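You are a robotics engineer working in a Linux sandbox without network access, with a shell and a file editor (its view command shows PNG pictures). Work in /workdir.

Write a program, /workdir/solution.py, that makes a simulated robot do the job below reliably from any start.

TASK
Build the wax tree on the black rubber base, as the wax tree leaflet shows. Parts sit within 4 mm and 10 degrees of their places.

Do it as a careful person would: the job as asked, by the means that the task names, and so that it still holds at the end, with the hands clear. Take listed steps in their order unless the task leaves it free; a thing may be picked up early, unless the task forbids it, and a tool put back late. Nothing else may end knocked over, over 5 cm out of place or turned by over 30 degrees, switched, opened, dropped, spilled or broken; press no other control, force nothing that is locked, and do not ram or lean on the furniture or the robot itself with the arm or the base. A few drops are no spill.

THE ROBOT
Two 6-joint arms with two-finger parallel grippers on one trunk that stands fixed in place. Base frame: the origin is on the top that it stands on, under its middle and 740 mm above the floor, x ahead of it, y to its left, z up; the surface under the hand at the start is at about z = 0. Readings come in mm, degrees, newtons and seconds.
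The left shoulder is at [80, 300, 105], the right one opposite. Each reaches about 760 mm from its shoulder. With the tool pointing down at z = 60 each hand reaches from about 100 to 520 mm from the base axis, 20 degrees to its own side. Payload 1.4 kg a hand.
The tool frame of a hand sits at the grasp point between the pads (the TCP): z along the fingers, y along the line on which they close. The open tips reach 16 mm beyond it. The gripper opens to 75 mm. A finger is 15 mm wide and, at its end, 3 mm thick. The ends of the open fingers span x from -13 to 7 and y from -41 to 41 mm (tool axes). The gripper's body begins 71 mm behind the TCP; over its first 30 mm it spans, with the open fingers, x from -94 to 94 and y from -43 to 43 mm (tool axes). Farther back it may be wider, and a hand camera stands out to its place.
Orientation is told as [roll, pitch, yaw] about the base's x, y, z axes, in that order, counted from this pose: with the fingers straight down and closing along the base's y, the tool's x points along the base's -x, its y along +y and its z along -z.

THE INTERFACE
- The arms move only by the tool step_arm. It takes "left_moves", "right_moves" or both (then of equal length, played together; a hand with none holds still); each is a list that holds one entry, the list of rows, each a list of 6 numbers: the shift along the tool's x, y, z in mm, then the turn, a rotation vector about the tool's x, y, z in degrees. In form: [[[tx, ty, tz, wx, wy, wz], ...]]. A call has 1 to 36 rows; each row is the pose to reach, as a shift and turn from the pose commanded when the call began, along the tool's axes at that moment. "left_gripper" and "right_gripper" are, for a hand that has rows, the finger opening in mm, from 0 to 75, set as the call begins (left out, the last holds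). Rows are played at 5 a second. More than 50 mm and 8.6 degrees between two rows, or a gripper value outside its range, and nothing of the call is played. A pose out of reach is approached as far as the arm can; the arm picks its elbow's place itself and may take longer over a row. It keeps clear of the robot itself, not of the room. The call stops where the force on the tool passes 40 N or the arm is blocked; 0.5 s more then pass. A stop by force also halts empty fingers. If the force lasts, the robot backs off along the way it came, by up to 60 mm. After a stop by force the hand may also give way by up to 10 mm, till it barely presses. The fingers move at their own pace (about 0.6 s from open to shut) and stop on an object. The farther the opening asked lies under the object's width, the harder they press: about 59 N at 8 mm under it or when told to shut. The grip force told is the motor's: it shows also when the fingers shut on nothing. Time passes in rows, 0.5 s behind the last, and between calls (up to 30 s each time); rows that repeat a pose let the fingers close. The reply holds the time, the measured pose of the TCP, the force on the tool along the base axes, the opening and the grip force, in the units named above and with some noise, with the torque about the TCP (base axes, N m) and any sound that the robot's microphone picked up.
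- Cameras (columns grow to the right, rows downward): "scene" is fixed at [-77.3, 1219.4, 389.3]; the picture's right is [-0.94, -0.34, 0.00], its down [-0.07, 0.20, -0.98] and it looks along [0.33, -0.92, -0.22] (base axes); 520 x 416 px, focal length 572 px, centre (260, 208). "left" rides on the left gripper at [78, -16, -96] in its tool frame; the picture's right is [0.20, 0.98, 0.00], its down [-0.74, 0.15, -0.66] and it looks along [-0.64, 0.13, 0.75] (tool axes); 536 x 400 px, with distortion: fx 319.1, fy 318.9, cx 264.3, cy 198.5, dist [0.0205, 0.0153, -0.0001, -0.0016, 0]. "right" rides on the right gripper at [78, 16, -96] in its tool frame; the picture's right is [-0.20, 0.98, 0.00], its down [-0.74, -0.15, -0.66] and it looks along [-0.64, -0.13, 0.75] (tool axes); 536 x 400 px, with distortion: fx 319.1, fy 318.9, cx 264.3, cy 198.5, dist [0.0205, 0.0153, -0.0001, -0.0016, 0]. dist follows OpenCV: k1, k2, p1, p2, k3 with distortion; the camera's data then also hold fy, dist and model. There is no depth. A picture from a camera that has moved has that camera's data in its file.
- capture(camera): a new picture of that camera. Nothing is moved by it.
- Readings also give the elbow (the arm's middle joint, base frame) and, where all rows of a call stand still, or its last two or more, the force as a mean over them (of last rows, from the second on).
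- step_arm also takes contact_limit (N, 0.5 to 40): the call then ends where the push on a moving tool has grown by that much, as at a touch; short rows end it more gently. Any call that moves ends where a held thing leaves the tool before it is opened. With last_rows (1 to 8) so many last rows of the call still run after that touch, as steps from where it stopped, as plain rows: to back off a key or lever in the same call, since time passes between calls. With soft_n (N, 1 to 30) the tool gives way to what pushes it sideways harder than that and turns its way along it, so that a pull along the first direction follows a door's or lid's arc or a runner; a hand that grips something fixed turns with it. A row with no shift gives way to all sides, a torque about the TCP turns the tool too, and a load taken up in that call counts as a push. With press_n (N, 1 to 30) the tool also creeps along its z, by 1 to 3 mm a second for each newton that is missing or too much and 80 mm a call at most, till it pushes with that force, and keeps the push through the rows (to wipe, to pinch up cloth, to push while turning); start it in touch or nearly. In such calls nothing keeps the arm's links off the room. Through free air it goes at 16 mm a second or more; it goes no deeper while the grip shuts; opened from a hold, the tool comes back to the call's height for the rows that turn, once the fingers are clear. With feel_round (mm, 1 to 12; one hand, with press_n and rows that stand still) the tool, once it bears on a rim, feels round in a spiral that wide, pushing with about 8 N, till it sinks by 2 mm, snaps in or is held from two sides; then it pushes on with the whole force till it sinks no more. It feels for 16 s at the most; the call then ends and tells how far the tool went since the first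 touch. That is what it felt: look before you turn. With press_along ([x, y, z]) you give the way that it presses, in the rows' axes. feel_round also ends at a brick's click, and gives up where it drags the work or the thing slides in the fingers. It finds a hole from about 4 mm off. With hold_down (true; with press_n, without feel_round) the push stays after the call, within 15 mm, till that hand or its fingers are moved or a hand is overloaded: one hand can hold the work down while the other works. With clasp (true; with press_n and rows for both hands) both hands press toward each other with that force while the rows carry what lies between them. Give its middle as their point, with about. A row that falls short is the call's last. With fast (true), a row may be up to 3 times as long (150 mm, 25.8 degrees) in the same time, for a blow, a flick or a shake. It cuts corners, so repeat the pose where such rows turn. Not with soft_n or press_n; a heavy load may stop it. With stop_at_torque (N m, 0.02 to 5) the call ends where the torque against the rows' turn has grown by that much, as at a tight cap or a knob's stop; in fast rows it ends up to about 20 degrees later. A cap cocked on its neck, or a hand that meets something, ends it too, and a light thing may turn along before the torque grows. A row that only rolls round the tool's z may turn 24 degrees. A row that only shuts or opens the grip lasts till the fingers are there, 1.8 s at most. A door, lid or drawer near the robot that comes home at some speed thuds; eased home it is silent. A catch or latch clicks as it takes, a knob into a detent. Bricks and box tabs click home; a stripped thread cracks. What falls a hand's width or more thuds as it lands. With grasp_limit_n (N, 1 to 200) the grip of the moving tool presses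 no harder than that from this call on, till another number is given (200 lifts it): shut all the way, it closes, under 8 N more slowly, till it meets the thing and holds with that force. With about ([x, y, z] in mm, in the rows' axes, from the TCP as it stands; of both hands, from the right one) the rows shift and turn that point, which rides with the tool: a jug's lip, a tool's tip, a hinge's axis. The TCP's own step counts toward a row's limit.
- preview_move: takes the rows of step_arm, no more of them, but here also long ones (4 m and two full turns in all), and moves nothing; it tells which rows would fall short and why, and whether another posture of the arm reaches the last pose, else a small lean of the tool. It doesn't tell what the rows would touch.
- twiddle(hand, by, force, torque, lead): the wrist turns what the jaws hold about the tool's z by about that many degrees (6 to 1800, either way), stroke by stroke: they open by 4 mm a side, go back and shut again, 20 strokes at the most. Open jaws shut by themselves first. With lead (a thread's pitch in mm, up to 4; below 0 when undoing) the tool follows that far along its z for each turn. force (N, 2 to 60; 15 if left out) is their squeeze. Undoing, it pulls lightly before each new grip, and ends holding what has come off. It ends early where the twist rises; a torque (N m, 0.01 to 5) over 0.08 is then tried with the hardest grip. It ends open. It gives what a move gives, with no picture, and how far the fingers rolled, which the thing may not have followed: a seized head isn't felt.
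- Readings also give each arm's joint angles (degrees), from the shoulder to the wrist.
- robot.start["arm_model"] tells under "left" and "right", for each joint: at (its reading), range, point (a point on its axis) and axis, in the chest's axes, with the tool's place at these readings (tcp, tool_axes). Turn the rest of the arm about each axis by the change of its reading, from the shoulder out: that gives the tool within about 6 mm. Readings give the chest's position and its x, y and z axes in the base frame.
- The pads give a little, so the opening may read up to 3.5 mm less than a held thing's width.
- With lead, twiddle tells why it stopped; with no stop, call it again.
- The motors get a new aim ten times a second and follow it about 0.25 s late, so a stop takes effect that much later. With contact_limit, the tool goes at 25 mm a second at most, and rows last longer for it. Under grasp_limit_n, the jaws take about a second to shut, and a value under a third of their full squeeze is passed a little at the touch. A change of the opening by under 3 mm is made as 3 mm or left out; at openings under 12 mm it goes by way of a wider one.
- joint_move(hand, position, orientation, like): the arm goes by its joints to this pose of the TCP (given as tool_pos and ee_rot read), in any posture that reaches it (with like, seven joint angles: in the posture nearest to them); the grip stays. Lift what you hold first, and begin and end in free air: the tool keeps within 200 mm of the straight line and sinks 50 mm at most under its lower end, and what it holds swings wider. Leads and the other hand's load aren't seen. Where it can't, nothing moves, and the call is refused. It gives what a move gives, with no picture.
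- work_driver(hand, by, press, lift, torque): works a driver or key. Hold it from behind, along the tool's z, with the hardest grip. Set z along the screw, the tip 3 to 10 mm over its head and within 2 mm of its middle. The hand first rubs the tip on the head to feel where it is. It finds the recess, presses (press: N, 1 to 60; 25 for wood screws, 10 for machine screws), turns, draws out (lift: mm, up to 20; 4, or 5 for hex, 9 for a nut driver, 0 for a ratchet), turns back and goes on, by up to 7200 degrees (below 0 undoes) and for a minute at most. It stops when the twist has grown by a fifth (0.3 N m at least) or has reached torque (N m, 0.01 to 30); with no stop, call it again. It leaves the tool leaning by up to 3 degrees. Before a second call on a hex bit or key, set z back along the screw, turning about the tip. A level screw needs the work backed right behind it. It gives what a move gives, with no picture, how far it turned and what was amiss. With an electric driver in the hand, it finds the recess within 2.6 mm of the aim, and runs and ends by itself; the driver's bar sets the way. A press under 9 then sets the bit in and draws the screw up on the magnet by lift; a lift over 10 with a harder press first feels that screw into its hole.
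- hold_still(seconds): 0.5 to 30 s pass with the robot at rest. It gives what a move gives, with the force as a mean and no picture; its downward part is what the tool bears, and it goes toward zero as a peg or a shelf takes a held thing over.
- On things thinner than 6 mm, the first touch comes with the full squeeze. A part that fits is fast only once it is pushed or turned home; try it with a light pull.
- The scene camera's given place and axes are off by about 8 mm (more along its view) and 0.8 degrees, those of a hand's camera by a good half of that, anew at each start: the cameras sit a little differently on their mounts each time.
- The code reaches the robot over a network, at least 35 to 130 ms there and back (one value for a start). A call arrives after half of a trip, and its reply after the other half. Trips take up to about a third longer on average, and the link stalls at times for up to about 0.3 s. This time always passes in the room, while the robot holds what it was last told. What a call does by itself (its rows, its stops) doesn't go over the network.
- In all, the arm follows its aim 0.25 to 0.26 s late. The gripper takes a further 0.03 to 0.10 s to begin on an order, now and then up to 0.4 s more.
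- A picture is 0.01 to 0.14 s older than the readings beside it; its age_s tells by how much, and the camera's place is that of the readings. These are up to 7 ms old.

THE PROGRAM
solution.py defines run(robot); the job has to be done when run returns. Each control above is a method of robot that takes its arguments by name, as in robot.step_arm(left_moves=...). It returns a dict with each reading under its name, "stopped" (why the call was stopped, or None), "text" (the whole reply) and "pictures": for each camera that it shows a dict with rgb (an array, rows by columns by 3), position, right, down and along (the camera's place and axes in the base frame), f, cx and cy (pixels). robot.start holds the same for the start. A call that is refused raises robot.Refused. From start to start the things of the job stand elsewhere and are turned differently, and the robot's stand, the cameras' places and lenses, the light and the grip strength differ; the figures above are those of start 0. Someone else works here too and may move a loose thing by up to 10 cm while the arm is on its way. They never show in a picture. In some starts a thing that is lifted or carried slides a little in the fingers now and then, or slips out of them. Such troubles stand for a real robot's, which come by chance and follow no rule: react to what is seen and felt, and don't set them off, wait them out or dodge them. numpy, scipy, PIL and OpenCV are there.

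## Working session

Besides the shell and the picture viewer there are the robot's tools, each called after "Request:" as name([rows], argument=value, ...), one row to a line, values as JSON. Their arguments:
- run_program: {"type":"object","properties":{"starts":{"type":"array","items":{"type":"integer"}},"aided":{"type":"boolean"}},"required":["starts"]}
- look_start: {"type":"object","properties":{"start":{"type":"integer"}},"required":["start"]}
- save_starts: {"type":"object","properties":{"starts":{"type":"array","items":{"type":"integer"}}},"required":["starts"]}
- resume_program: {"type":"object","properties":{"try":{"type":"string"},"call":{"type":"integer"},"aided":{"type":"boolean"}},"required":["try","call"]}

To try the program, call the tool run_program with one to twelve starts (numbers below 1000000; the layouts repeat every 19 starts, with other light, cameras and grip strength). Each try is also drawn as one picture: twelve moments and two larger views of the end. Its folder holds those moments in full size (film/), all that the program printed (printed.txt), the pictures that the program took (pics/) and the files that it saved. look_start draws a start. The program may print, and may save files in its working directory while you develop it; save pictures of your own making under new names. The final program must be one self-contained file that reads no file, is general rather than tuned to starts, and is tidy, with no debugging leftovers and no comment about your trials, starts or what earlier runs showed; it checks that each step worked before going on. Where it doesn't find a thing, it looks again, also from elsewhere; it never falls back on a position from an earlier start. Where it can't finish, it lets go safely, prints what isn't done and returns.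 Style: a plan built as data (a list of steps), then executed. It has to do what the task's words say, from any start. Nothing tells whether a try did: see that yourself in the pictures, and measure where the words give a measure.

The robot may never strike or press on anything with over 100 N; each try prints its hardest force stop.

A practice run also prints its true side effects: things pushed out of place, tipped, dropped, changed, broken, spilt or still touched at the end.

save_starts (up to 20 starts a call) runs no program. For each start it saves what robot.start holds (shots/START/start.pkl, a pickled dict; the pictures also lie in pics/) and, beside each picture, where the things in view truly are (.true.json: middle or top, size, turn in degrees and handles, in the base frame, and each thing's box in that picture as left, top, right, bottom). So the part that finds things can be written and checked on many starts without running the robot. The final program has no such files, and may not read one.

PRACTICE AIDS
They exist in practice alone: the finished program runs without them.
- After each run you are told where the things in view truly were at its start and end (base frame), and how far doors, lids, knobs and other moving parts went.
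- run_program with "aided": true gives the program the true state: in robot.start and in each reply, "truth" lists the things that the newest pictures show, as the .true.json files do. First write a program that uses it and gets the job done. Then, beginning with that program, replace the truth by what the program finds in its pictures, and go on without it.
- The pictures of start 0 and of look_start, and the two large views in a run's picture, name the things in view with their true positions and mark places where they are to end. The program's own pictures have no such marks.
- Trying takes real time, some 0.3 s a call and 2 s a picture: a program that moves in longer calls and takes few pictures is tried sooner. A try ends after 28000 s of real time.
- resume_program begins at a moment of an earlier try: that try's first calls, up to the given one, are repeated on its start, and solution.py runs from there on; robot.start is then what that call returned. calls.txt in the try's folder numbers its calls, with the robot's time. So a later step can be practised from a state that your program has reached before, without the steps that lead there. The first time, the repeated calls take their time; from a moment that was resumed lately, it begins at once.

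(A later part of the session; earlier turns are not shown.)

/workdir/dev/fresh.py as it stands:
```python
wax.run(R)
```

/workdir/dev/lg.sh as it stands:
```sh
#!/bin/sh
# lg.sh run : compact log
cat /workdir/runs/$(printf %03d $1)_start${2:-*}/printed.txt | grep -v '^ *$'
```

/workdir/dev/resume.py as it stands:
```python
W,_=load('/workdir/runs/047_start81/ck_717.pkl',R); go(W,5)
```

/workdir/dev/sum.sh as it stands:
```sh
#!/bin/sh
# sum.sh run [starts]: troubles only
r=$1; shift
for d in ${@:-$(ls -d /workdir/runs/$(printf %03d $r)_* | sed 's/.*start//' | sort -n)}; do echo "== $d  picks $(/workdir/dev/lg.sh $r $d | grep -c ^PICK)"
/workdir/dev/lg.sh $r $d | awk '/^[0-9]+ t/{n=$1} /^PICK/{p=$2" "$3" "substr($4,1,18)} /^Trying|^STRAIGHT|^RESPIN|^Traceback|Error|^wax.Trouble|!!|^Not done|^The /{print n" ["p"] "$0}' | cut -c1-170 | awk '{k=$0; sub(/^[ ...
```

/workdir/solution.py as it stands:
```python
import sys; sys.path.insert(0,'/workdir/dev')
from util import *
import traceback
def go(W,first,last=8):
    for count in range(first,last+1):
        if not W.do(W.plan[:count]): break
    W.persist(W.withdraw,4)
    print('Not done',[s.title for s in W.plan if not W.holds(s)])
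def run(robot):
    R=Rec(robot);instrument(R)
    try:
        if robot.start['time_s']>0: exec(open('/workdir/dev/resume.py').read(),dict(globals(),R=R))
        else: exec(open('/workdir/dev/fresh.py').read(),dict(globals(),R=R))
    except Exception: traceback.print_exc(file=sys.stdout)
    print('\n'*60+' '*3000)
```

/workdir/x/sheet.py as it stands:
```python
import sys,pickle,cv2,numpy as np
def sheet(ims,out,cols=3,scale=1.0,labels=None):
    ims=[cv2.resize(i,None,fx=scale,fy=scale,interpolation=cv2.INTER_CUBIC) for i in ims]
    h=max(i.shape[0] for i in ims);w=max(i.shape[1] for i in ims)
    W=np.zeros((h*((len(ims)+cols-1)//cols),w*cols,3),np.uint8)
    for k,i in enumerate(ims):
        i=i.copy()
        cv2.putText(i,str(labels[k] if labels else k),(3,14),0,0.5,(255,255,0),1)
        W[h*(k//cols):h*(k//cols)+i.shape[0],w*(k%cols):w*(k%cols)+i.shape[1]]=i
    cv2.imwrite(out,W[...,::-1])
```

Request:
resume_program(try="047_start81", call=717, aided=true)

```text
start 81: the program ran to its end; ended at 1267 s after 378 calls; force stops 0; side effects: none; picture: runs/048_start81/film.png
truly, at the start (base frame, mm): rubber sprue base middle [339.0, -26.0, 13.0], turned 97.0 degrees; wax sprue button middle [128.0, -169.0, 21.0], turned 70.0 degrees; wax runner wheel middle [152.0, 191.0, 29.0], turned 18.0 degrees; wax ring pattern middle [257.0, -242.0, 24.0], turned -90.0 degrees; wax ring pattern middle [303.0, -242.0, 24.0], turned -90.0 degrees; wax ring pattern middle [349.0, -242.0, 24.0], turned -90.0 degrees; wax ring pattern middle [395.0, -242.0, 24.0], turned -90.0 degrees; wax ring pattern middle [441.0, -243.0, 24.0], turned -90.0 degrees; wax runner wheel middle [285.0, 278.0, 29.0], turned -67.0 degrees; wax crescent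 pattern middle [258.0, -192.0, 20.0], turned -90.0 degrees; wax crescent pattern middle [304.0, -192.0, 20.0], turned -90.0 degrees; wax crescent pattern middle [350.0, -192.0, 20.0], turned -90.0 degrees; wax crescent pattern middle [396.0, -192.0, 20.0], turned -90.0 degrees; wax crescent pattern middle [442.0, -193.0, 20.0], turned -90.0 degrees; wax runner wheel middle [489.0, 296.0, 29.0], turned -104.0 degrees; wax drop pattern middle [249.0, 126.0, 24.0], turned -89.0 degrees
truly, at the end (base frame, mm): rubber sprue base middle [339.0, -26.0, 13.0], turned 97.0 degrees; wax runner wheel middle [338.0, -29.0, 158.0], turned -30.0 degrees; wax ring pattern middle [322.0, -52.0, 60.0], turned -28.0 degrees; wax ring pattern middle [334.0, 4.0, 60.0], turned -171.0 degrees; wax ring pattern middle [308.0, -20.0, 60.0], turned -106.0 degrees; wax runner wheel middle [337.0, -29.0, 66.0], turned -32.0 degrees; wax crescent pattern middle [336.0, 5.0, 102.0], turned -177.0 degrees; wax crescent pattern middle [368.0, -15.0, 102.0], turned -65.0 degrees; wax crescent pattern middle [322.0, -52.0, 102.0], turned -30.0 degrees; wax crescent pattern middle [359.0, -49.0, 102.0], turned -136.0 degrees; wax crescent pattern middle [309.0, -18.0, 102.0], turned -104.0 degrees; wax runner wheel middle [339.0, -23.0, 112.0], turned -177.0 degrees; wax drop pattern middle [360.0, -49.0, 151.0], turned -137.0 degrees; wax drop pattern middle [324.0, -53.0, 151.0], turned -30.0 degrees; wax drop pattern middle [368.0, -12.0, 151.0], turned -66.0 degrees; wax drop pattern middle [335.0, 5.0, 151.0], turned 7.0 degrees
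```

```bash
cd /workdir/dev; sh sum.sh 48 | grep -v -E 'joints allow|stops so far'; OMP_NUM_THREADS=1 python judge.py 48
```

```text
== 81  picks 10
 [] STRAIGHTEN 717 crescent [ 0.34 -0.43  0.1  16.56]
748 [717 left crescent(294.6,-19] STRAIGHTENED 748 crescent [ 0.18 -0.13  1.2  -0.49]
748 [717 left crescent(294.6,-19] STRAIGHTEN 748 crescent [ 0.65 -0.32  6.53 -9.93]
771 [748 left crescent(323.4,3.5] STRAIGHTENED 771 crescent [ 0.24  0.16  6.41 -1.54]
776 [771 right wheel(139.0,194.3,] Trying again: the wheel is not where it should be.
1093 [1049 right star(292.2,-312.3,] Not done []
TREE bu +0/0 | wh -1/0 | ri -4/7 -1/7 +1/7 -4/7 +5/0 | wh -1/0 | cr +0/0 +2/0 +4/8 +3/0 -1/7 | wh +2/0 | dr +0/0 +1/0 -1/4 +1/0 -1/0 | st +1/0
048_start81 wh2 -1/0 | wh3 +2/0 | ri +4/0 -4/8 -2/8 +5/8 -2/7 | cr +3/0 +5/8 +4/0 +0/8 +1/0 | dr +1/0
```

```bash
cd /workdir; cp dev/wax.py solution.py; cp -r src src_048; cp solution.py final_candidate_2.py; python -m pyflakes solution.py 2>&1 | head
```

```text
python3.13: No module named pyflakes
```

Request:
run_program(starts=[98,99,100,101,102,103,104,105,106,107,108,109])

```text
start 98: the program ran to its end; ended at 1006 s after 893 calls; force stops 0; side effects: none; picture: runs/049_start98/film.png
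truly, at the start (base frame, mm): rubber sprue base middle [374.0, -38.0, 13.0], turned -166.0 degrees; wax sprue button middle [156.0, -22.0, 21.0], turned -140.0 degrees; wax runner wheel middle [168.0, 272.0, 29.0], turned -138.0 degrees; wax ring pattern middle [209.0, -282.0, 24.0], turned -82.0 degrees; wax ring pattern middle [254.0, -275.0, 24.0], turned -82.0 degrees; wax ring pattern middle [300.0, -269.0, 24.0], turned -82.0 degrees; wax ring pattern middle [345.0, -262.0, 24.0], turned -82.0 degrees; wax ring pattern middle [391.0, -255.0, 24.0], turned -82.0 degrees; wax runner wheel middle [371.0, 263.0, 29.0], turned 75.0 degrees; wax crescent pattern middle [201.0, -233.0, 20.0], turned -82.0 degrees; wax crescent pattern middle [247.0, -226.0, 20.0], turned -82.0 degrees; wax crescent pattern middle [292.0, -219.0, 20.0], turned -82.0 degrees; wax crescent pattern middle [338.0, -212.0, 20.0], turned -82.0 degrees; wax crescent pattern middle [383.0, -206.0, 20.0], turned -82.0 degrees; wax runner wheel middle [535.0, 275.0, 29.0], turned -109.0 degrees; wax drop pattern middle [169.0, 88.0, 24.0], turned -92.0 degrees
truly, at the end (base frame, mm): rubber sprue base middle [375.0, -38.0, 13.0], turned -166.0 degrees; wax sprue button middle [375.0, -37.0, 28.0], turned 145.0 degrees; wax runner wheel middle [377.0, -37.0, 158.0], turned 103.0 degrees; wax ring pattern middle [353.0, -60.0, 60.0], turned 139.0 degrees; wax ring pattern middle [390.0, -64.0, 60.0], turned 30.0 degrees; wax runner wheel middle [377.0, -37.0, 66.0], turned 102.0 degrees; wax crescent pattern middle [405.0, -31.0, 102.0], turned -78.0 degrees; wax crescent pattern middle [389.0, -64.0, 102.0], turned -150.0 degrees; wax runner wheel middle [375.0, -34.0, 112.0], turned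 174.0 degrees; wax drop pattern middle [391.0, -64.0, 151.0], turned -146.0 degrees; wax drop pattern middle [404.0, -30.0, 151.0], turned -79.0 degrees; wax drop pattern middle [346.0, -26.0, 151.0], turned -114.0 degrees; wax drop pattern middle [353.0, -59.0, 151.0], turned -45.0 degrees; wax drop pattern middle [377.0, -7.0, 151.0], turned -6.0 degrees; wax star pattern middle [375.0, -37.0, 199.0], turned -150.0 degrees; wide pattern board middle [298.0, -244.0, 7.0], turned -82.0 degrees
The wax tree stands as the leaflet shows it.

start 99: the program ran to its end; ended at 1347 s after 1036 calls; force stops 0; side effects: none; picture: runs/049_start99/film.png
truly, at the start (base frame, mm): rubber sprue base middle [373.0, 230.0, 13.0], turned 76.0 degrees; wax sprue button middle [322.0, 585.0, 21.0], turned 32.0 degrees; wax runner wheel middle [32.0, 469.0, 29.0], turned -107.0 degrees; wax ring pattern middle [247.0, 29.0, 24.0], turned -82.0 degrees; wax ring pattern middle [293.0, 35.0, 24.0], turned -82.0 degrees; wax ring pattern middle [339.0, 42.0, 24.0], turned -82.0 degrees; wax ring pattern middle [384.0, 48.0, 24.0], turned -82.0 degrees; wax ring pattern middle [430.0, 54.0, 24.0], turned -82.0 degrees; wax runner wheel middle [312.0, 513.0, 29.0], turned -99.0 degrees; wax crescent pattern middle [241.0, 79.0, 20.0], turned -82.0 degrees; wax crescent pattern middle [286.0, 85.0, 20.0], turned -82.0 degrees; wax crescent pattern middle [332.0, 91.0, 20.0], turned -82.0 degrees; wax crescent pattern middle [377.0, 97.0, 20.0], turned -82.0 degrees; wax crescent pattern middle [423.0, 104.0, 20.0], turned -82.0 degrees; wax runner wheel middle [449.0, 561.0, 29.0], turned 12.0 degrees; wax drop pattern middle [165.0, 403.0, 24.0],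 turned -100.0 degrees
truly, at the end (base frame, mm): rubber sprue base middle [373.0, 230.0, 13.0], turned 76.0 degrees; wax sprue button middle [373.0, 230.0, 28.0], turned -67.0 degrees; wax runner wheel middle [375.0, 228.0, 112.0], turned 54.0 degrees; wax ring pattern middle [398.0, 249.0, 60.0], turned -54.0 degrees; wax ring pattern middle [362.0, 201.0, 60.0], turned -13.0 degrees; wax ring pattern middle [342.0, 228.0, 60.0], turned -89.0 degrees; wax ring pattern middle [364.0, 261.0, 60.0], turned 23.0 degrees; wax runner wheel middle [372.0, 233.0, 66.0], turned -161.0 degrees; wax crescent pattern middle [398.0, 212.0, 102.0], turned 54.0 degrees; wax crescent pattern middle [398.0, 248.0, 102.0], turned -55.0 degrees; wax crescent pattern middle [363.0, 200.0, 102.0], turned -19.0 degrees; wax crescent pattern middle [342.0, 230.0, 102.0], turned 91.0 degrees; wax crescent pattern middle [363.0, 259.0, 102.0], turned 18.0 degrees; wax runner wheel middle [372.0, 227.0, 158.0], turned -19.0 degrees; wax drop pattern middle [365.0, 261.0, 151.0], turned 17.0 degrees; wax drop pattern middle [361.0, 202.0, 151.0], turned 160.0 degrees
The wax tree stands as the leaflet shows it.

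start 100: the program ran to its end; ended at 1036 s after 982 calls; force stops 0; side effects: none; picture: runs/049_start100/film.png
truly, at the start (base frame, mm): rubber sprue base middle [339.0, -26.0, 13.0], turned 97.0 degrees; wax runner wheel middle [152.0, 191.0, 29.0], turned 18.0 degrees; wax ring pattern middle [257.0, -242.0, 24.0], turned -90.0 degrees; wax ring pattern middle [303.0, -242.0, 24.0], turned -90.0 degrees; wax ring pattern middle [349.0, -242.0, 24.0], turned -90.0 degrees; wax ring pattern middle [395.0, -242.0, 24.0], turned -90.0 degrees; wax ring pattern middle [441.0, -243.0, 24.0], turned -90.0 degrees; wax runner wheel middle [285.0, 278.0, 29.0], turned -67.0 degrees; wax crescent pattern middle [258.0, -192.0, 20.0], turned -90.0 degrees; wax crescent pattern middle [304.0, -192.0, 20.0], turned -90.0 degrees; wax crescent pattern middle [350.0, -192.0, 20.0], turned -90.0 degrees; wax crescent pattern middle [396.0, -192.0, 20.0], turned -90.0 degrees; wax crescent pattern middle [442.0, -193.0, 20.0], turned -90.0 degrees; wax runner wheel middle [489.0, 296.0, 29.0], turned -104.0 degrees; wax drop pattern middle [249.0, 126.0, 24.0], turned -89.0 degrees; wax drop pattern middle [295.0, 126.0, 24.0], turned -89.0 degrees
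truly, at the end (base frame, mm): rubber sprue base middle [339.0, -26.0, 13.0], turned 97.0 degrees; wax sprue button middle [339.0, -26.0, 28.0], turned -44.0 degrees; wax runner wheel middle [336.0, -28.0, 158.0], turned -36.0 degrees; wax ring pattern middle [369.0, -17.0, 60.0], turned -67.0 degrees; wax ring pattern middle [338.0, 6.0, 60.0], turned 179.0 degrees; wax ring pattern middle [309.0, -16.0, 60.0], turned -108.0 degrees; wax runner wheel middle [337.0, -28.0, 66.0], turned -36.0 degrees; wax crescent pattern middle [338.0, 5.0, 102.0], turned 180.0 degrees; wax crescent pattern middle [368.0, -16.0, 102.0], turned -71.0 degrees; wax crescent pattern middle [320.0, -50.0, 102.0], turned 144.0 degrees; wax crescent pattern middle [358.0, -50.0, 102.0], turned -144.0 degrees; wax runner wheel middle [338.0, -23.0, 112.0], turned 180.0 degrees; wax drop pattern middle [355.0, -52.0, 151.0], turned -144.0 degrees; wax drop pattern middle [368.0, -16.0, 151.0], turned -72.0 degrees; wax drop pattern middle [320.0, -50.0, 151.0], turned -36.0 degrees; wax drop pattern middle [308.0, -15.0, 151.0], turned -112.0 degrees
The wax tree stands as the leaflet shows it.

start 101: the program ran to its end; ended at 1199 s after 964 calls; force stops 0; side effects: none; picture: runs/049_start101/film.png
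truly, at the start (base frame, mm): rubber sprue base middle [356.0, 237.0, 13.0], turned -124.0 degrees; wax sprue button middle [228.0, 587.0, 21.0], turned -30.0 degrees; wax runner wheel middle [128.0, 481.0, 29.0], turned 130.0 degrees; wax ring pattern middle [170.0, 29.0, 24.0], turned -80.0 degrees; wax ring pattern middle [216.0, 37.0, 24.0], turned -80.0 degrees; wax ring pattern middle [261.0, 45.0, 24.0], turned -80.0 degrees; wax ring pattern middle [306.0, 53.0, 24.0], turned -80.0 degrees; wax ring pattern middle [352.0, 61.0, 24.0], turned -80.0 degrees; wax runner wheel middle [345.0, 567.0, 29.0], turned -156.0 degrees; wax crescent pattern middle [162.0, 79.0, 20.0], turned -80.0 degrees; wax crescent pattern middle [207.0, 87.0, 20.0], turned -80.0 degrees; wax crescent pattern middle [253.0, 94.0, 20.0], turned -80.0 degrees; wax crescent pattern middle [298.0, 102.0, 20.0], turned -80.0 degrees; wax crescent pattern middle [343.0, 110.0, 20.0], turned -80.0 degrees; wax runner wheel middle [476.0, 535.0, 29.0], turned -129.0 degrees; wax drop pattern middle [273.0, 380.0, 24.0], turned -93.0 degrees
truly, at the end (base frame, mm): rubber sprue base middle [356.0, 237.0, 13.0], turned -124.0 degrees; wax runner wheel middle [359.0, 237.0, 66.0], turned 99.0 degrees; wax ring pattern middle [361.0, 268.0, 60.0], turned -9.0 degrees; wax ring pattern middle [386.0, 242.0, 60.0], turned -84.0 degrees; wax ring pattern middle [370.0, 209.0, 60.0], turned 28.0 degrees; wax ring pattern middle [333.0, 215.0, 60.0], turned -44.0 degrees; wax ring pattern middle [327.0, 249.0, 60.0], turned 58.0 degrees; wax runner wheel middle [356.0, 240.0, 112.0], turned 171.0 degrees; wax crescent pattern middle [332.0, 215.0, 102.0], turned -46.0 degrees; wax crescent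 pattern middle [359.0, 268.0, 102.0], turned -8.0 degrees; wax crescent pattern middle [369.0, 210.0, 102.0], turned 27.0 degrees; wax crescent pattern middle [386.0, 241.0, 102.0], turned -84.0 degrees; wax crescent pattern middle [328.0, 251.0, 102.0], turned 67.0 degrees; wax runner wheel middle [356.0, 239.0, 158.0], turned 170.0 degrees; wax drop pattern middle [330.0, 250.0, 151.0], turned -119.0 degrees; wax drop pattern middle [386.0, 241.0, 151.0], turned 99.0 degrees
The wax tree stands as the leaflet shows it.

start 102: the program ran to its end; ended at 1081 s after 947 calls; force stops 0; side effects: none; picture: runs/049_start102/film.png
truly, at the start (base frame, mm): rubber sprue base middle [290.0, 70.0, 13.0], turned -90.0 degrees; wax runner wheel middle [215.0, 347.0, 29.0], turned 37.0 degrees; wax ring pattern middle [200.0, -142.0, 24.0], turned -72.0 degrees; wax ring pattern middle [244.0, -128.0, 24.0], turned -72.0 degrees; wax ring pattern middle [288.0, -114.0, 24.0], turned -72.0 degrees; wax ring pattern middle [331.0, -101.0, 24.0], turned -72.0 degrees; wax ring pattern middle [375.0, -87.0, 24.0], turned -72.0 degrees; wax runner wheel middle [400.0, 88.0, 29.0], turned -83.0 degrees; wax crescent pattern middle [185.0, -94.0, 20.0], turned -72.0 degrees; wax crescent pattern middle [229.0, -81.0, 20.0], turned -72.0 degrees; wax crescent pattern middle [273.0, -67.0, 20.0], turned -72.0 degrees; wax crescent pattern middle [316.0, -53.0, 20.0], turned -72.0 degrees; wax crescent pattern middle [360.0, -39.0, 20.0], turned -72.0 degrees; wax runner wheel middle [476.0, 370.0, 29.0], turned -112.0 degrees; wax drop pattern middle [262.0, 222.0, 24.0], turned -100.0 degrees; wax drop pattern middle [307.0, 214.0, 24.0], turned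 -100.0 degrees
truly, at the end (base frame, mm): rubber sprue base middle [290.0, 70.0, 13.0], turned -90.0 degrees; wax runner wheel middle [288.0, 71.0, 66.0], turned -117.0 degrees; wax ring pattern middle [295.0, 101.0, 60.0], turned -9.0 degrees; wax runner wheel middle [288.0, 71.0, 112.0], turned -118.0 degrees; wax crescent pattern middle [321.0, 74.0, 102.0], turned -82.0 degrees; wax crescent pattern middle [297.0, 100.0, 102.0], turned -5.0 degrees; wax runner wheel middle [291.0, 72.0, 158.0], turned 171.0 degrees; wax drop pattern middle [263.0, 83.0, 151.0], turned -118.0 degrees; wax drop pattern middle [303.0, 41.0, 151.0], turned 28.0 degrees; wax drop pattern middle [322.0, 73.0, 151.0], turned -81.0 degrees; wax star pattern middle [290.0, 70.0, 199.0], turned -45.0 degrees; pronged bar middle [300.0, -330.0, 9.0], turned 0.0 degrees; pronged bar middle [300.0, -274.0, 9.0], turned 0.0 degrees; pronged bar middle [300.0, -386.0, 9.0], turned 0.0 degrees; narrow pattern board middle [310.0, 214.0, 7.0], turned -100.0 degrees; wide pattern board middle [281.0, -90.0, 7.0], turned -72.0 degrees
Trying again: the drop sits badly in the hand.
Trying again: stopped in row 17 (left hand): the held thing left the tool; the commanded pose is now the measured one.
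Trying again: no way is seen to set the drops into the third wheel.
Trying again: no way is seen to set the drops into the third wheel.
Trying again: no way is seen to set the drops into the third wheel.
Not done: set the drops into the third wheel.

start 103: the program ran to its end; ended at 1254 s after 955 calls; force stops 0; side effects: none; picture: runs/049_start103/film.png
truly, at the start (base frame, mm): rubber sprue base middle [377.0, 256.0, 13.0], turned 135.0 degrees; wax runner wheel middle [358.0, 563.0, 29.0], turned -80.0 degrees; wax ring pattern middle [130.0, 64.0, 24.0], turned -101.0 degrees; wax ring pattern middle [175.0, 56.0, 24.0], turned -101.0 degrees; wax ring pattern middle [220.0, 48.0, 24.0], turned -101.0 degrees; wax ring pattern middle [265.0, 39.0, 24.0], turned -101.0 degrees; wax ring pattern middle [311.0, 31.0, 24.0], turned -101.0 degrees; wax runner wheel middle [140.0, 556.0, 29.0], turned -177.0 degrees; wax crescent pattern middle [139.0, 114.0, 20.0], turned -101.0 degrees; wax crescent pattern middle [184.0, 105.0, 20.0], turned -101.0 degrees; wax crescent pattern middle [229.0, 97.0, 20.0], turned -101.0 degrees; wax crescent pattern middle [275.0, 88.0, 20.0], turned -101.0 degrees; wax crescent pattern middle [320.0, 80.0, 20.0], turned -101.0 degrees; wax runner wheel middle [497.0, 541.0, 29.0], turned -14.0 degrees; wax drop pattern middle [306.0, 414.0, 24.0], turned -89.0 degrees; wax drop pattern middle [352.0, 416.0, 24.0], turned -89.0 degrees
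truly, at the end (base frame, mm): rubber sprue base middle [377.0, 256.0, 13.0], turned 135.0 degrees; wax runner wheel middle [374.0, 257.0, 112.0], turned -115.0 degrees; wax ring pattern middle [349.0, 269.0, 60.0], turned 65.0 degrees; wax ring pattern middle [392.0, 229.0, 60.0], turned 30.0 degrees; wax ring pattern middle [407.0, 261.0, 60.0], turned -81.0 degrees; wax ring pattern middle [379.0, 287.0, 60.0], turned -12.0 degrees; wax ring pattern middle [355.0, 234.0, 60.0], turned -43.0 degrees; wax runner wheel middle [378.0, 253.0, 66.0], turned 28.0 degrees; wax crescent pattern middle [356.0, 233.0, 102.0], turned -42.0 degrees; wax crescent pattern middle [348.0, 269.0, 102.0], turned 68.0 degrees; wax crescent pattern middle [407.0, 262.0, 102.0], turned -79.0 degrees; wax crescent pattern middle [392.0, 229.0, 102.0], turned 29.0 degrees; wax crescent pattern middle [380.0, 287.0, 102.0], turned -9.0 degrees; wax runner wheel middle [375.0, 254.0, 158.0], turned -43.0 degrees; wax drop pattern middle [409.0, 261.0, 151.0], turned 102.0 degrees; wax drop pattern middle [347.0, 270.0, 151.0], turned -117.0 degrees
The wax tree stands as the leaflet shows it.

start 104: the program ran to its end; ended at 1393 s after 1044 calls; force stops 0; side effects: none; picture: runs/049_start104/film.png
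truly, at the start (base frame, mm): rubber sprue base middle [349.0, 256.0, 13.0], turned 74.0 degrees; wax sprue button middle [271.0, 239.0, 9.0], turned -104.0 degrees; wax runner wheel middle [137.0, 475.0, 29.0], turned 146.0 degrees; wax runner wheel middle [250.0, 499.0, 29.0], turned -46.0 degrees; wax crescent pattern middle [455.0, 111.0, 20.0], turned -90.0 degrees; wax runner wheel middle [413.0, 585.0, 29.0], turned 151.0 degrees; wax drop pattern middle [339.0, 398.0, 24.0], turned -83.0 degrees; wax drop pattern middle [385.0, 403.0, 24.0], turned -83.0 degrees; wax drop pattern middle [431.0, 409.0, 24.0], turned -83.0 degrees; wax star pattern middle [192.0, -5.0, 24.0], turned -128.0 degrees; copper hook middle [238.0, -330.0, 38.0], turned -90.0 degrees; plating rack frame middle [390.0, -360.0, 108.0], turned -90.0 degrees; copper hook middle [238.0, -390.0, 38.0], turned -90.0 degrees; hook block middle [225.0, -360.0, 10.0], turned -90.0 degrees; narrow pattern board middle [339.0, 398.0, 7.0], turned -83.0 degrees; pronged bar middle [350.0, -186.0, 9.0], turned 0.0 degrees
truly, at the end (base frame, mm): rubber sprue base middle [349.0, 256.0, 13.0], turned 74.0 degrees; wax runner wheel middle [351.0, 258.0, 112.0], turned 136.0 degrees; wax ring pattern middle [371.0, 278.0, 60.0], turned -45.0 degrees; wax runner wheel middle [346.0, 256.0, 66.0], turned -81.0 degrees; wax crescent pattern middle [377.0, 243.0, 102.0], turned 67.0 degrees; wax crescent pattern middle [334.0, 284.0, 102.0], turned 29.0 degrees; wax crescent pattern middle [370.0, 279.0, 102.0], turned -43.0 degrees; wax runner wheel middle [351.0, 258.0, 158.0], turned 134.0 degrees; wax drop pattern middle [376.0, 242.0, 151.0], turned -117.0 degrees; wax drop pattern middle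 [344.0, 226.0, 151.0], turned -9.0 degrees; wax drop pattern middle [336.0, 284.0, 151.0], turned 26.0 degrees; wax drop pattern middle [371.0, 278.0, 151.0], turned 136.0 degrees; wax star pattern middle [349.0, 256.0, 199.0], turned -10.0 degrees; copper hook middle [238.0, -330.0, 38.0], turned -90.0 degrees; copper hook middle [238.0, -390.0, 38.0], turned -90.0 degrees; sprue block middle [224.0, 256.0, 9.0], turned -95.0 degrees
Trying again: the button is not where it should be.
Trying again: the button sits badly in the hand.
The wax tree stands as the leaflet shows it.

start 105: the program ran to its end; ended at 1050 s after 943 calls; force stops 0; side effects: none; picture: runs/049_start105/film.png
truly, at the start (base frame, mm): rubber sprue base middle [424.0, -14.0, 13.0], turned 165.0 degrees; wax runner wheel middle [215.0, 311.0, 29.0], turned 51.0 degrees; wax ring pattern middle [256.0, -217.0, 24.0], turned -87.0 degrees; wax ring pattern middle [302.0, -215.0, 24.0], turned -87.0 degrees; wax ring pattern middle [348.0, -213.0, 24.0], turned -87.0 degrees; wax ring pattern middle [394.0, -211.0, 24.0], turned -87.0 degrees; wax ring pattern middle [440.0, -208.0, 24.0], turned -87.0 degrees; wax runner wheel middle [176.0, 154.0, 29.0], turned -105.0 degrees; wax crescent pattern middle [254.0, -167.0, 20.0], turned -87.0 degrees; wax crescent pattern middle [300.0, -165.0, 20.0], turned -87.0 degrees; wax crescent pattern middle [346.0, -163.0, 20.0], turned -87.0 degrees; wax crescent pattern middle [391.0, -161.0, 20.0], turned -87.0 degrees; wax crescent pattern middle [437.0, -159.0, 20.0], turned -87.0 degrees; wax runner wheel middle [304.0, 30.0, 29.0], turned 98.0 degrees; wax drop pattern middle [286.0, 183.0, 24.0], turned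 -100.0 degrees; wax drop pattern middle [331.0, 175.0, 24.0], turned -100.0 degrees
truly, at the end (base frame, mm): rubber sprue base middle [425.0, -14.0, 13.0], turned 165.0 degrees; wax sprue button middle [424.0, -14.0, 28.0], turned 92.0 degrees; wax runner wheel middle [427.0, -14.0, 158.0], turned 100.0 degrees; wax ring pattern middle [430.0, 16.0, 60.0], turned 169.0 degrees; wax ring pattern middle [454.0, -7.0, 60.0], turned -77.0 degrees; wax ring pattern middle [404.0, -36.0, 60.0], turned 135.0 degrees; wax ring pattern middle [397.0, -1.0, 60.0], turned -115.0 degrees; wax runner wheel middle [422.0, -16.0, 112.0], turned -47.0 degrees; wax crescent pattern middle [401.0, -34.0, 102.0], turned 134.0 degrees; wax crescent pattern middle [455.0, -10.0, 102.0], turned -80.0 degrees; wax crescent pattern middle [430.0, 17.0, 102.0], turned 169.0 degrees; wax crescent pattern middle [398.0, 1.0, 102.0], turned -119.0 degrees; wax runner wheel middle [427.0, -13.0, 66.0], turned 99.0 degrees; wax drop pattern middle [455.0, -11.0, 151.0], turned -82.0 degrees; wax drop pattern middle [439.0, -41.0, 151.0], turned -149.0 degrees; wax drop pattern middle [397.0, 0.0, 151.0], turned -116.0 degrees
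The wax tree stands as the leaflet shows it.

start 106: the program ran to its end; ended at 1028 s after 921 calls; force stops 0; side effects: none; picture: runs/049_start106/film.png
truly, at the start (base frame, mm): rubber sprue base middle [334.0, -17.0, 13.0], turned 18.0 degrees; wax sprue button middle [122.0, -23.0, 21.0], turned -92.0 degrees; wax runner wheel middle [100.0, 132.0, 29.0], turned 34.0 degrees; wax ring pattern middle [378.0, -235.0, 24.0], turned -67.0 degrees; wax runner wheel middle [281.0, 264.0, 29.0], turned 96.0 degrees; wax runner wheel middle [407.0, 283.0, 29.0], turned 159.0 degrees; wax star pattern middle [437.0, -58.0, 24.0], turned -128.0 degrees; pronged bar middle [350.0, -374.0, 9.0], turned 0.0 degrees; wide pattern board middle [283.0, -247.0, 7.0], turned -67.0 degrees; pronged bar middle [350.0, -430.0, 9.0], turned 0.0 degrees; pronged bar middle [350.0, -486.0, 9.0], turned 0.0 degrees; narrow pattern board middle [350.0, 100.0, 7.0], turned -90.0 degrees; wax tree leaflet middle [601.0, -75.0, 133.0], turned -84.0 degrees; sprue block middle [225.0, -30.0, 9.0], turned -90.0 degrees; plating rack frame middle [390.0, -660.0, 108.0], turned -90.0 degrees; copper hook middle [238.0, -630.0, 38.0], turned -90.0 degrees
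truly, at the end (base frame, mm): rubber sprue base middle [334.0, -17.0, 13.0], turned 18.0 degrees; wax runner wheel middle [337.0, -16.0, 158.0], turned 108.0 degrees; wax crescent pattern middle [334.0, 13.0, 102.0], turned -2.0 degrees; wax crescent pattern middle [353.0, -40.0, 102.0], turned 39.0 degrees; wax crescent pattern middle [363.0, -5.0, 102.0], turned 108.0 degrees; wax crescent pattern middle [317.0, -43.0, 102.0], turned -36.0 degrees; wax crescent pattern middle [303.0, -9.0, 102.0], turned -107.0 degrees; wax runner wheel middle [337.0, -16.0, 112.0], turned 109.0 degrees; wax drop pattern middle [351.0, -44.0, 151.0], turned -139.0 degrees; wax drop pattern middle [363.0, -8.0, 151.0], turned -72.0 degrees; wax drop pattern middle [315.0, -42.0, 151.0], turned -39.0 degrees; wax drop pattern middle [304.0, -6.0, 151.0], turned -103.0 degrees; wax drop pattern middle [332.0, 13.0, 151.0], turned -1.0 degrees; wax star pattern middle [334.0, -17.0, 199.0], turned -142.0 degrees; wide pattern board middle [285.0, -247.0, 7.0], turned -67.0 degrees; pronged bar middle [350.0, -374.0, 9.0], turned 0.0 degrees
The wax tree stands as the leaflet shows it.

start 107: the program ran to its end; ended at 1107 s after 971 calls; force stops 0; side effects: none; picture: runs/049_start107/film.png
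truly, at the start (base frame, mm): rubber sprue base middle [343.0, -28.0, 13.0], turned -34.0 degrees; wax sprue button middle [463.0, -49.0, 21.0], turned 102.0 degrees; wax runner wheel middle [80.0, 148.0, 29.0], turned 94.0 degrees; wax ring pattern middle [215.0, -285.0, 24.0], turned -66.0 degrees; wax ring pattern middle [257.0, -266.0, 24.0], turned -66.0 degrees; wax ring pattern middle [299.0, -247.0, 24.0], turned -66.0 degrees; wax ring pattern middle [341.0, -228.0, 24.0], turned -66.0 degrees; wax ring pattern middle [383.0, -209.0, 24.0], turned -66.0 degrees; wax runner wheel middle [323.0, 281.0, 29.0], turned 12.0 degrees; wax crescent pattern middle [195.0, -239.0, 20.0], turned -66.0 degrees; wax crescent pattern middle [237.0, -220.0, 20.0], turned -66.0 degrees; wax crescent pattern middle [278.0, -201.0, 20.0], turned -66.0 degrees; wax crescent pattern middle [320.0, -182.0, 20.0], turned -66.0 degrees; wax crescent pattern middle [362.0, -163.0, 20.0], turned -66.0 degrees; wax runner wheel middle [580.0, 247.0, 29.0], turned -88.0 degrees; wax drop pattern middle [227.0, 138.0, 24.0], turned -87.0 degrees
truly, at the end (base frame, mm): rubber sprue base middle [343.0, -28.0, 13.0], turned -34.0 degrees; wax runner wheel middle [344.0, -30.0, 112.0], turned 40.0 degrees; wax ring pattern middle [325.0, -54.0, 60.0], turned -30.0 degrees; wax ring pattern middle [371.0, -16.0, 60.0], turned 111.0 degrees; wax ring pattern middle [313.0, -21.0, 60.0], turned 73.0 degrees; wax runner wheel middle [344.0, -30.0, 66.0], turned 40.0 degrees; wax crescent pattern middle [312.0, -21.0, 102.0], turned -104.0 degrees; wax crescent pattern middle [340.0, 3.0, 102.0], turned 2.0 degrees; wax crescent pattern middle [371.0, -16.0, 102.0], turned 111.0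 degrees; wax crescent pattern middle [326.0, -54.0, 102.0], turned -35.0 degrees; wax crescent pattern middle [362.0, -52.0, 102.0], turned -137.0 degrees; wax runner wheel middle [339.0, -27.0, 158.0], turned -105.0 degrees; wax drop pattern middle [361.0, -54.0, 151.0], turned -137.0 degrees; wax drop pattern middle [372.0, -19.0, 151.0], turned -70.0 degrees; wax drop pattern middle [326.0, -54.0, 151.0], turned -31.0 degrees; wax drop pattern middle [312.0, -21.0, 151.0], turned -109.0 degrees
The wax tree stands as the leaflet shows it.

start 108: the program ran to its end; ended at 1178 s after 904 calls; force stops 0; side effects: none; picture: runs/049_start108/film.png
truly, at the start (base frame, mm): rubber sprue base middle [349.0, 88.0, 13.0], turned -100.0 degrees; wax sprue button middle [191.0, -34.0, 21.0], turned -41.0 degrees; wax runner wheel middle [140.0, 201.0, 29.0], turned -47.0 degrees; wax ring pattern middle [136.0, -158.0, 24.0], turned -87.0 degrees; wax ring pattern middle [182.0, -155.0, 24.0], turned -87.0 degrees; wax ring pattern middle [228.0, -153.0, 24.0], turned -87.0 degrees; wax ring pattern middle [274.0, -150.0, 24.0], turned -87.0 degrees; wax runner wheel middle [232.0, 328.0, 29.0], turned 63.0 degrees; wax crescent pattern middle [133.0, -108.0, 20.0], turned -87.0 degrees; wax crescent pattern middle [179.0, -105.0, 20.0], turned -87.0 degrees; wax crescent pattern middle [225.0, -103.0, 20.0], turned -87.0 degrees; wax crescent pattern middle [271.0, -101.0, 20.0], turned -87.0 degrees; wax crescent pattern middle [317.0, -98.0, 20.0], turned -87.0 degrees; wax runner wheel middle [384.0, 316.0, 29.0], turned 95.0 degrees; wax drop pattern middle [258.0, 197.0, 24.0], turned -87.0 degrees; wax drop pattern middle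 [304.0, 199.0, 24.0], turned -87.0 degrees
truly, at the end (base frame, mm): wax runner wheel middle [346.0, 87.0, 158.0], turned -68.0 degrees; wax drop pattern middle [378.0, 81.0, 151.0], turned -104.0 degrees; wax drop pattern middle [349.0, 58.0, 151.0], turned -1.0 degrees; wax drop pattern middle [366.0, 113.0, 151.0], turned -35.0 degrees; wax star pattern middle [349.0, 88.0, 199.0], turned 150.0 degrees; pronged bar middle [350.0, -330.0, 9.0], turned 0.0 degrees; pronged bar middle [350.0, -274.0, 9.0], turned 0.0 degrees; pronged bar middle [350.0, -386.0, 9.0], turned 0.0 degrees; narrow pattern board middle [351.0, 201.0, 7.0], turned -87.0 degrees; wide pattern board middle [227.0, -128.0, 7.0], turned -87.0 degrees; copper hook middle [238.0, -530.0, 38.0], turned -90.0 degrees; sprue block middle [225.0, 70.0, 9.0], turned -90.0 degrees; hook block middle [225.0, -560.0, 10.0], turned -90.0 degrees; plating rack frame middle [390.0, -560.0, 108.0], turned -90.0 degrees; wax tree leaflet middle [588.0, 143.0, 133.0], turned -89.0 degrees
The wax tree stands as the leaflet shows it.

start 109: the program ran to its end; ended at 1067 s after 950 calls; force stops 0; side effects: none; picture: runs/049_start109/film.png
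truly, at the start (base frame, mm): rubber sprue base middle [392.0, 84.0, 13.0], turned 64.0 degrees; wax sprue button middle [443.0, 400.0, 21.0], turned 79.0 degrees; wax runner wheel middle [219.0, 320.0, 29.0], turned -69.0 degrees; wax ring pattern middle [268.0, -118.0, 24.0], turned -84.0 degrees; wax ring pattern middle [314.0, -113.0, 24.0], turned -84.0 degrees; wax ring pattern middle [360.0, -109.0, 24.0], turned -84.0 degrees; wax ring pattern middle [405.0, -104.0, 24.0], turned -84.0 degrees; wax runner wheel middle [345.0, 308.0, 29.0], turned 171.0 degrees; wax crescent pattern middle [263.0, -68.0, 20.0], turned -84.0 degrees; wax crescent pattern middle [309.0, -64.0, 20.0], turned -84.0 degrees; wax crescent pattern middle [354.0, -59.0, 20.0], turned -84.0 degrees; wax crescent pattern middle [400.0, -54.0, 20.0], turned -84.0 degrees; wax runner wheel middle [511.0, 370.0, 29.0], turned 71.0 degrees; wax drop pattern middle [258.0, 200.0, 24.0], turned -90.0 degrees; wax drop pattern middle [304.0, 200.0, 24.0], turned -90.0 degrees; wax drop pattern middle [350.0, 200.0, 24.0], turned -90.0 degrees
truly, at the end (base frame, mm): rubber sprue base middle [392.0, 85.0, 13.0], turned 64.0 degrees; wax runner wheel middle [390.0, 82.0, 112.0], turned -26.0 degrees; wax ring pattern middle [420.0, 98.0, 60.0], turned -57.0 degrees; wax ring pattern middle [386.0, 115.0, 60.0], turned 11.0 degrees; wax ring pattern middle [361.0, 87.0, 60.0], turned -93.0 degrees; wax runner wheel middle [391.0, 88.0, 66.0], turned -170.0 degrees; wax crescent pattern middle [419.0, 100.0, 102.0], turned -63.0 degrees; wax crescent pattern middle [378.0, 57.0, 102.0], turned -26.0 degrees; wax crescent pattern middle [385.0, 115.0, 102.0], turned 12.0 degrees; wax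 crescent pattern middle [361.0, 89.0, 102.0], turned -97.0 degrees; wax runner wheel middle [393.0, 83.0, 158.0], turned 45.0 degrees; wax drop pattern middle [413.0, 63.0, 151.0], turned -135.0 degrees; wax drop pattern middle [360.0, 90.0, 151.0], turned -98.0 degrees; wax drop pattern middle [419.0, 98.0, 151.0], turned -64.0 degrees; wax drop pattern middle [377.0, 57.0, 151.0], turned -28.0 degrees; wax drop pattern middle [385.0, 116.0, 151.0], turned 4.0 degrees
The wax tree stands as the leaflet shows it.
```

View /workdir/runs/049_start102/film.png

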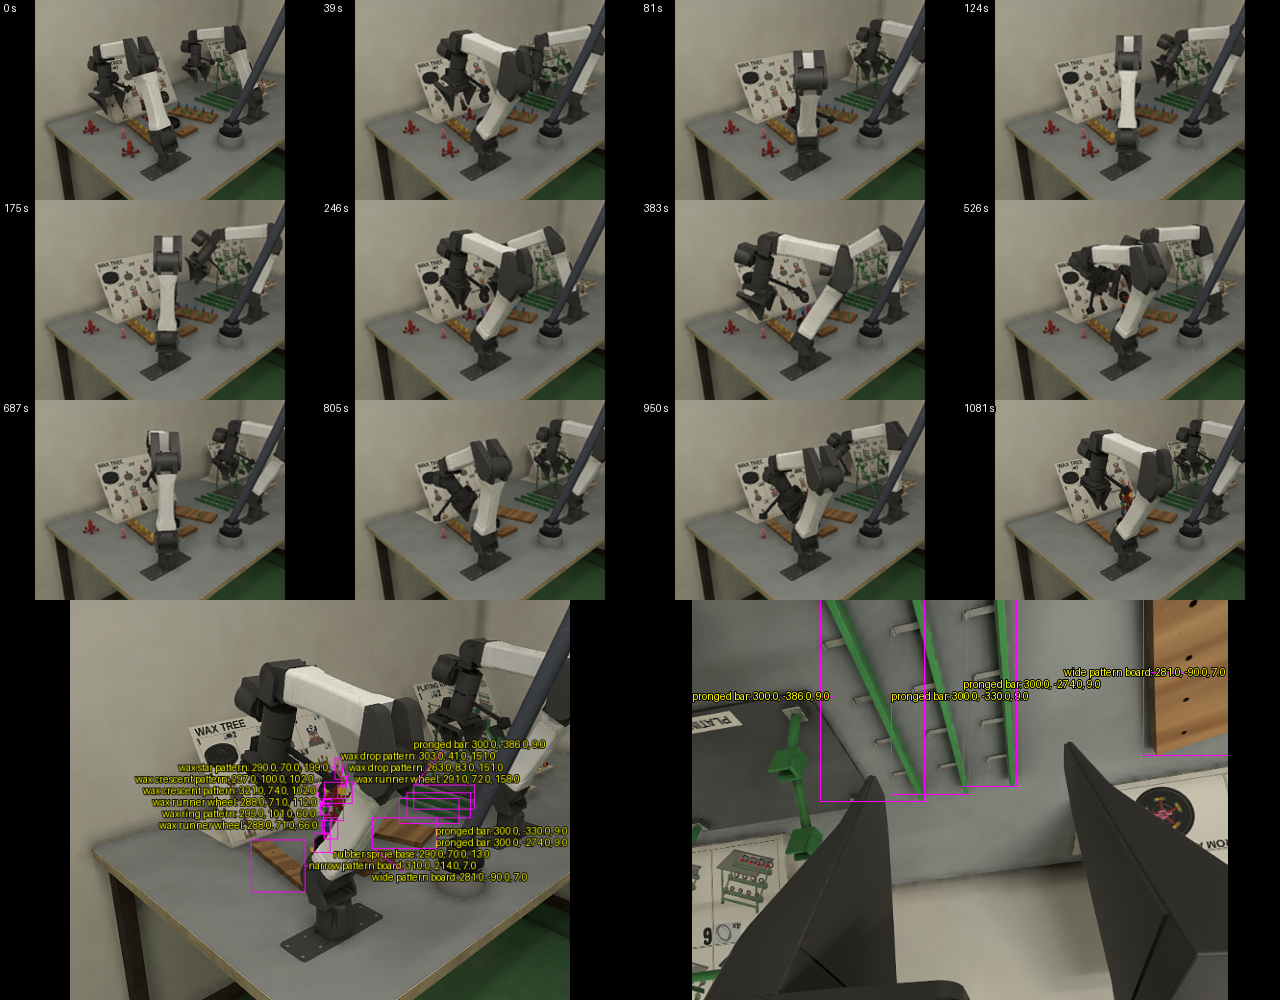

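```bash
cd /workdir; ls runs/049_start102 runs/049_start102/film; ls runs/049_start102/pics | wc -l; grep -n -i -E 'left the tool|stopped' runs/049_start102/calls.txt | head; tail -5 runs/049_start102/calls.txt; cat dev/pp.py
```

```text
runs/049_start102:
calls.txt
film
film.png
pics
printed.txt
solution.py

runs/049_start102/film:
00_0s.png
01_39s.png
02_81s.png
03_124s.png
04_175s.png
05_246s.png
06_383s.png
07_526s.png
08_687s.png
09_805s.png
10_950s.png
11_1081s.png
1032
943 1073.3 s step_arm
944 1073.4 s capture
945 1073.5 s capture
946 1077.2 s step_arm
947 1080.8 s step_arm
import sys,glob,cv2
sys.path.insert(0,'/workdir/x')
from sheet import sheet
# usage: pp.py run:start cols scale a-b[:step] ...
r,s=sys.argv[1].split(':')
run=glob.glob(f'/workdir/runs/{int(r):03d}_start{s}')[0]
allf={(int(f.split('/')[-1].split('_')[0]),f.split('_')[-1][:-4]):f for f in glob.glob(run+'/pics/*.png')}
ns=[]
for a in sys.argv[4:]:
    a,st=(a.split(':')+['1'])[:2]
    lo,hi=(a.split('-')*2)[:2];ns+=[n for n in sorted(allf) if int(lo)<=n[0]<=int(hi)][::int(st)]
sheet([cv2.resize(cv2.imread(allf[n])[...,::-1],(536,400)) for n in ns],'/workdir/v/a.png',int(sys.argv[2]),float(sys.argv[3]),[str(n) for n in ns])
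```

```bash
cd /workdir; ls runs/049_start102/pics | tail -6; cd dev; python pp.py 49:102 6 0.5 400-520:4
```

```text
995_right.json
995_right.png
998_left.json
998_left.png
999_right.json
999_right.png
```

View /workdir/v/a.png

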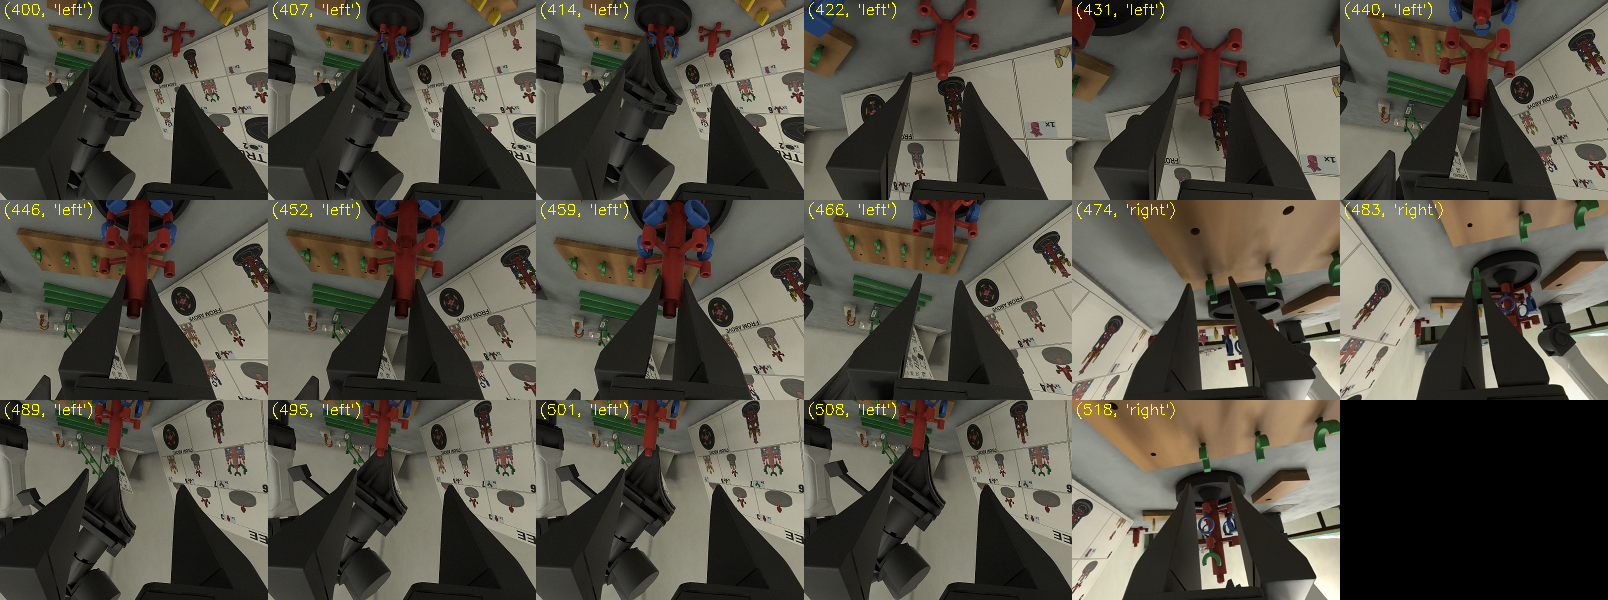

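```bash
cd /workdir/dev; python pp.py 49:102 7 0.42 700-1100:4
```

```text
(no output)
```

View /workdir/v/a.png

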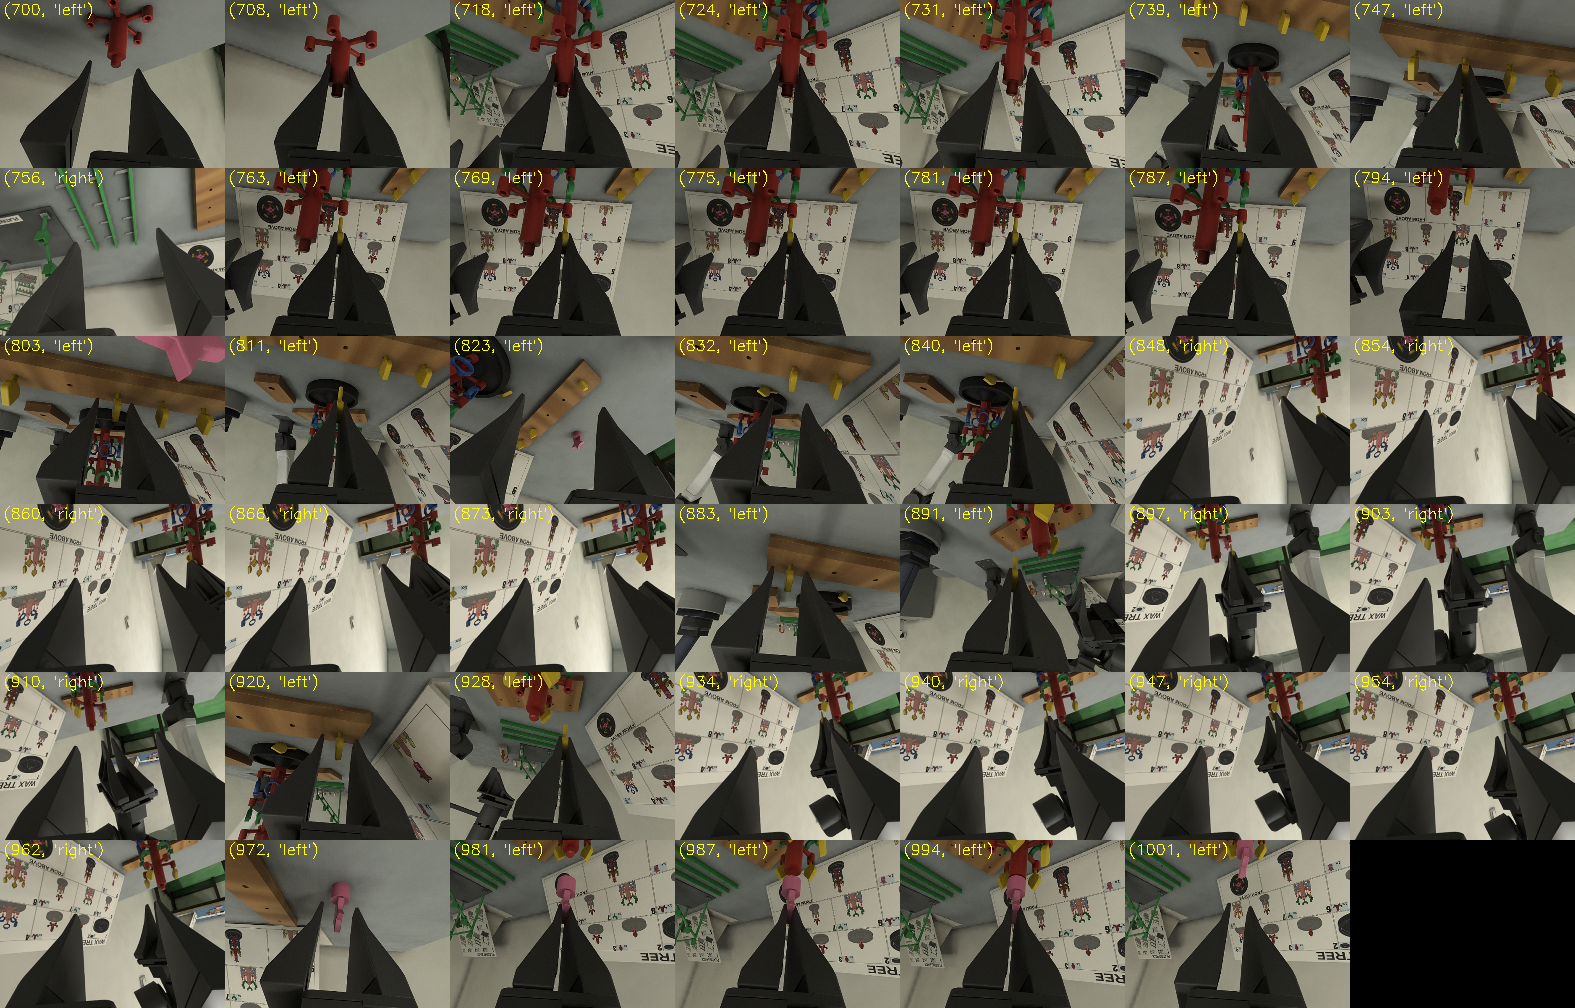

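```bash
cd /workdir/dev; python pp.py 49:102 4 0.75 803-828
```

```text
(no output)
```

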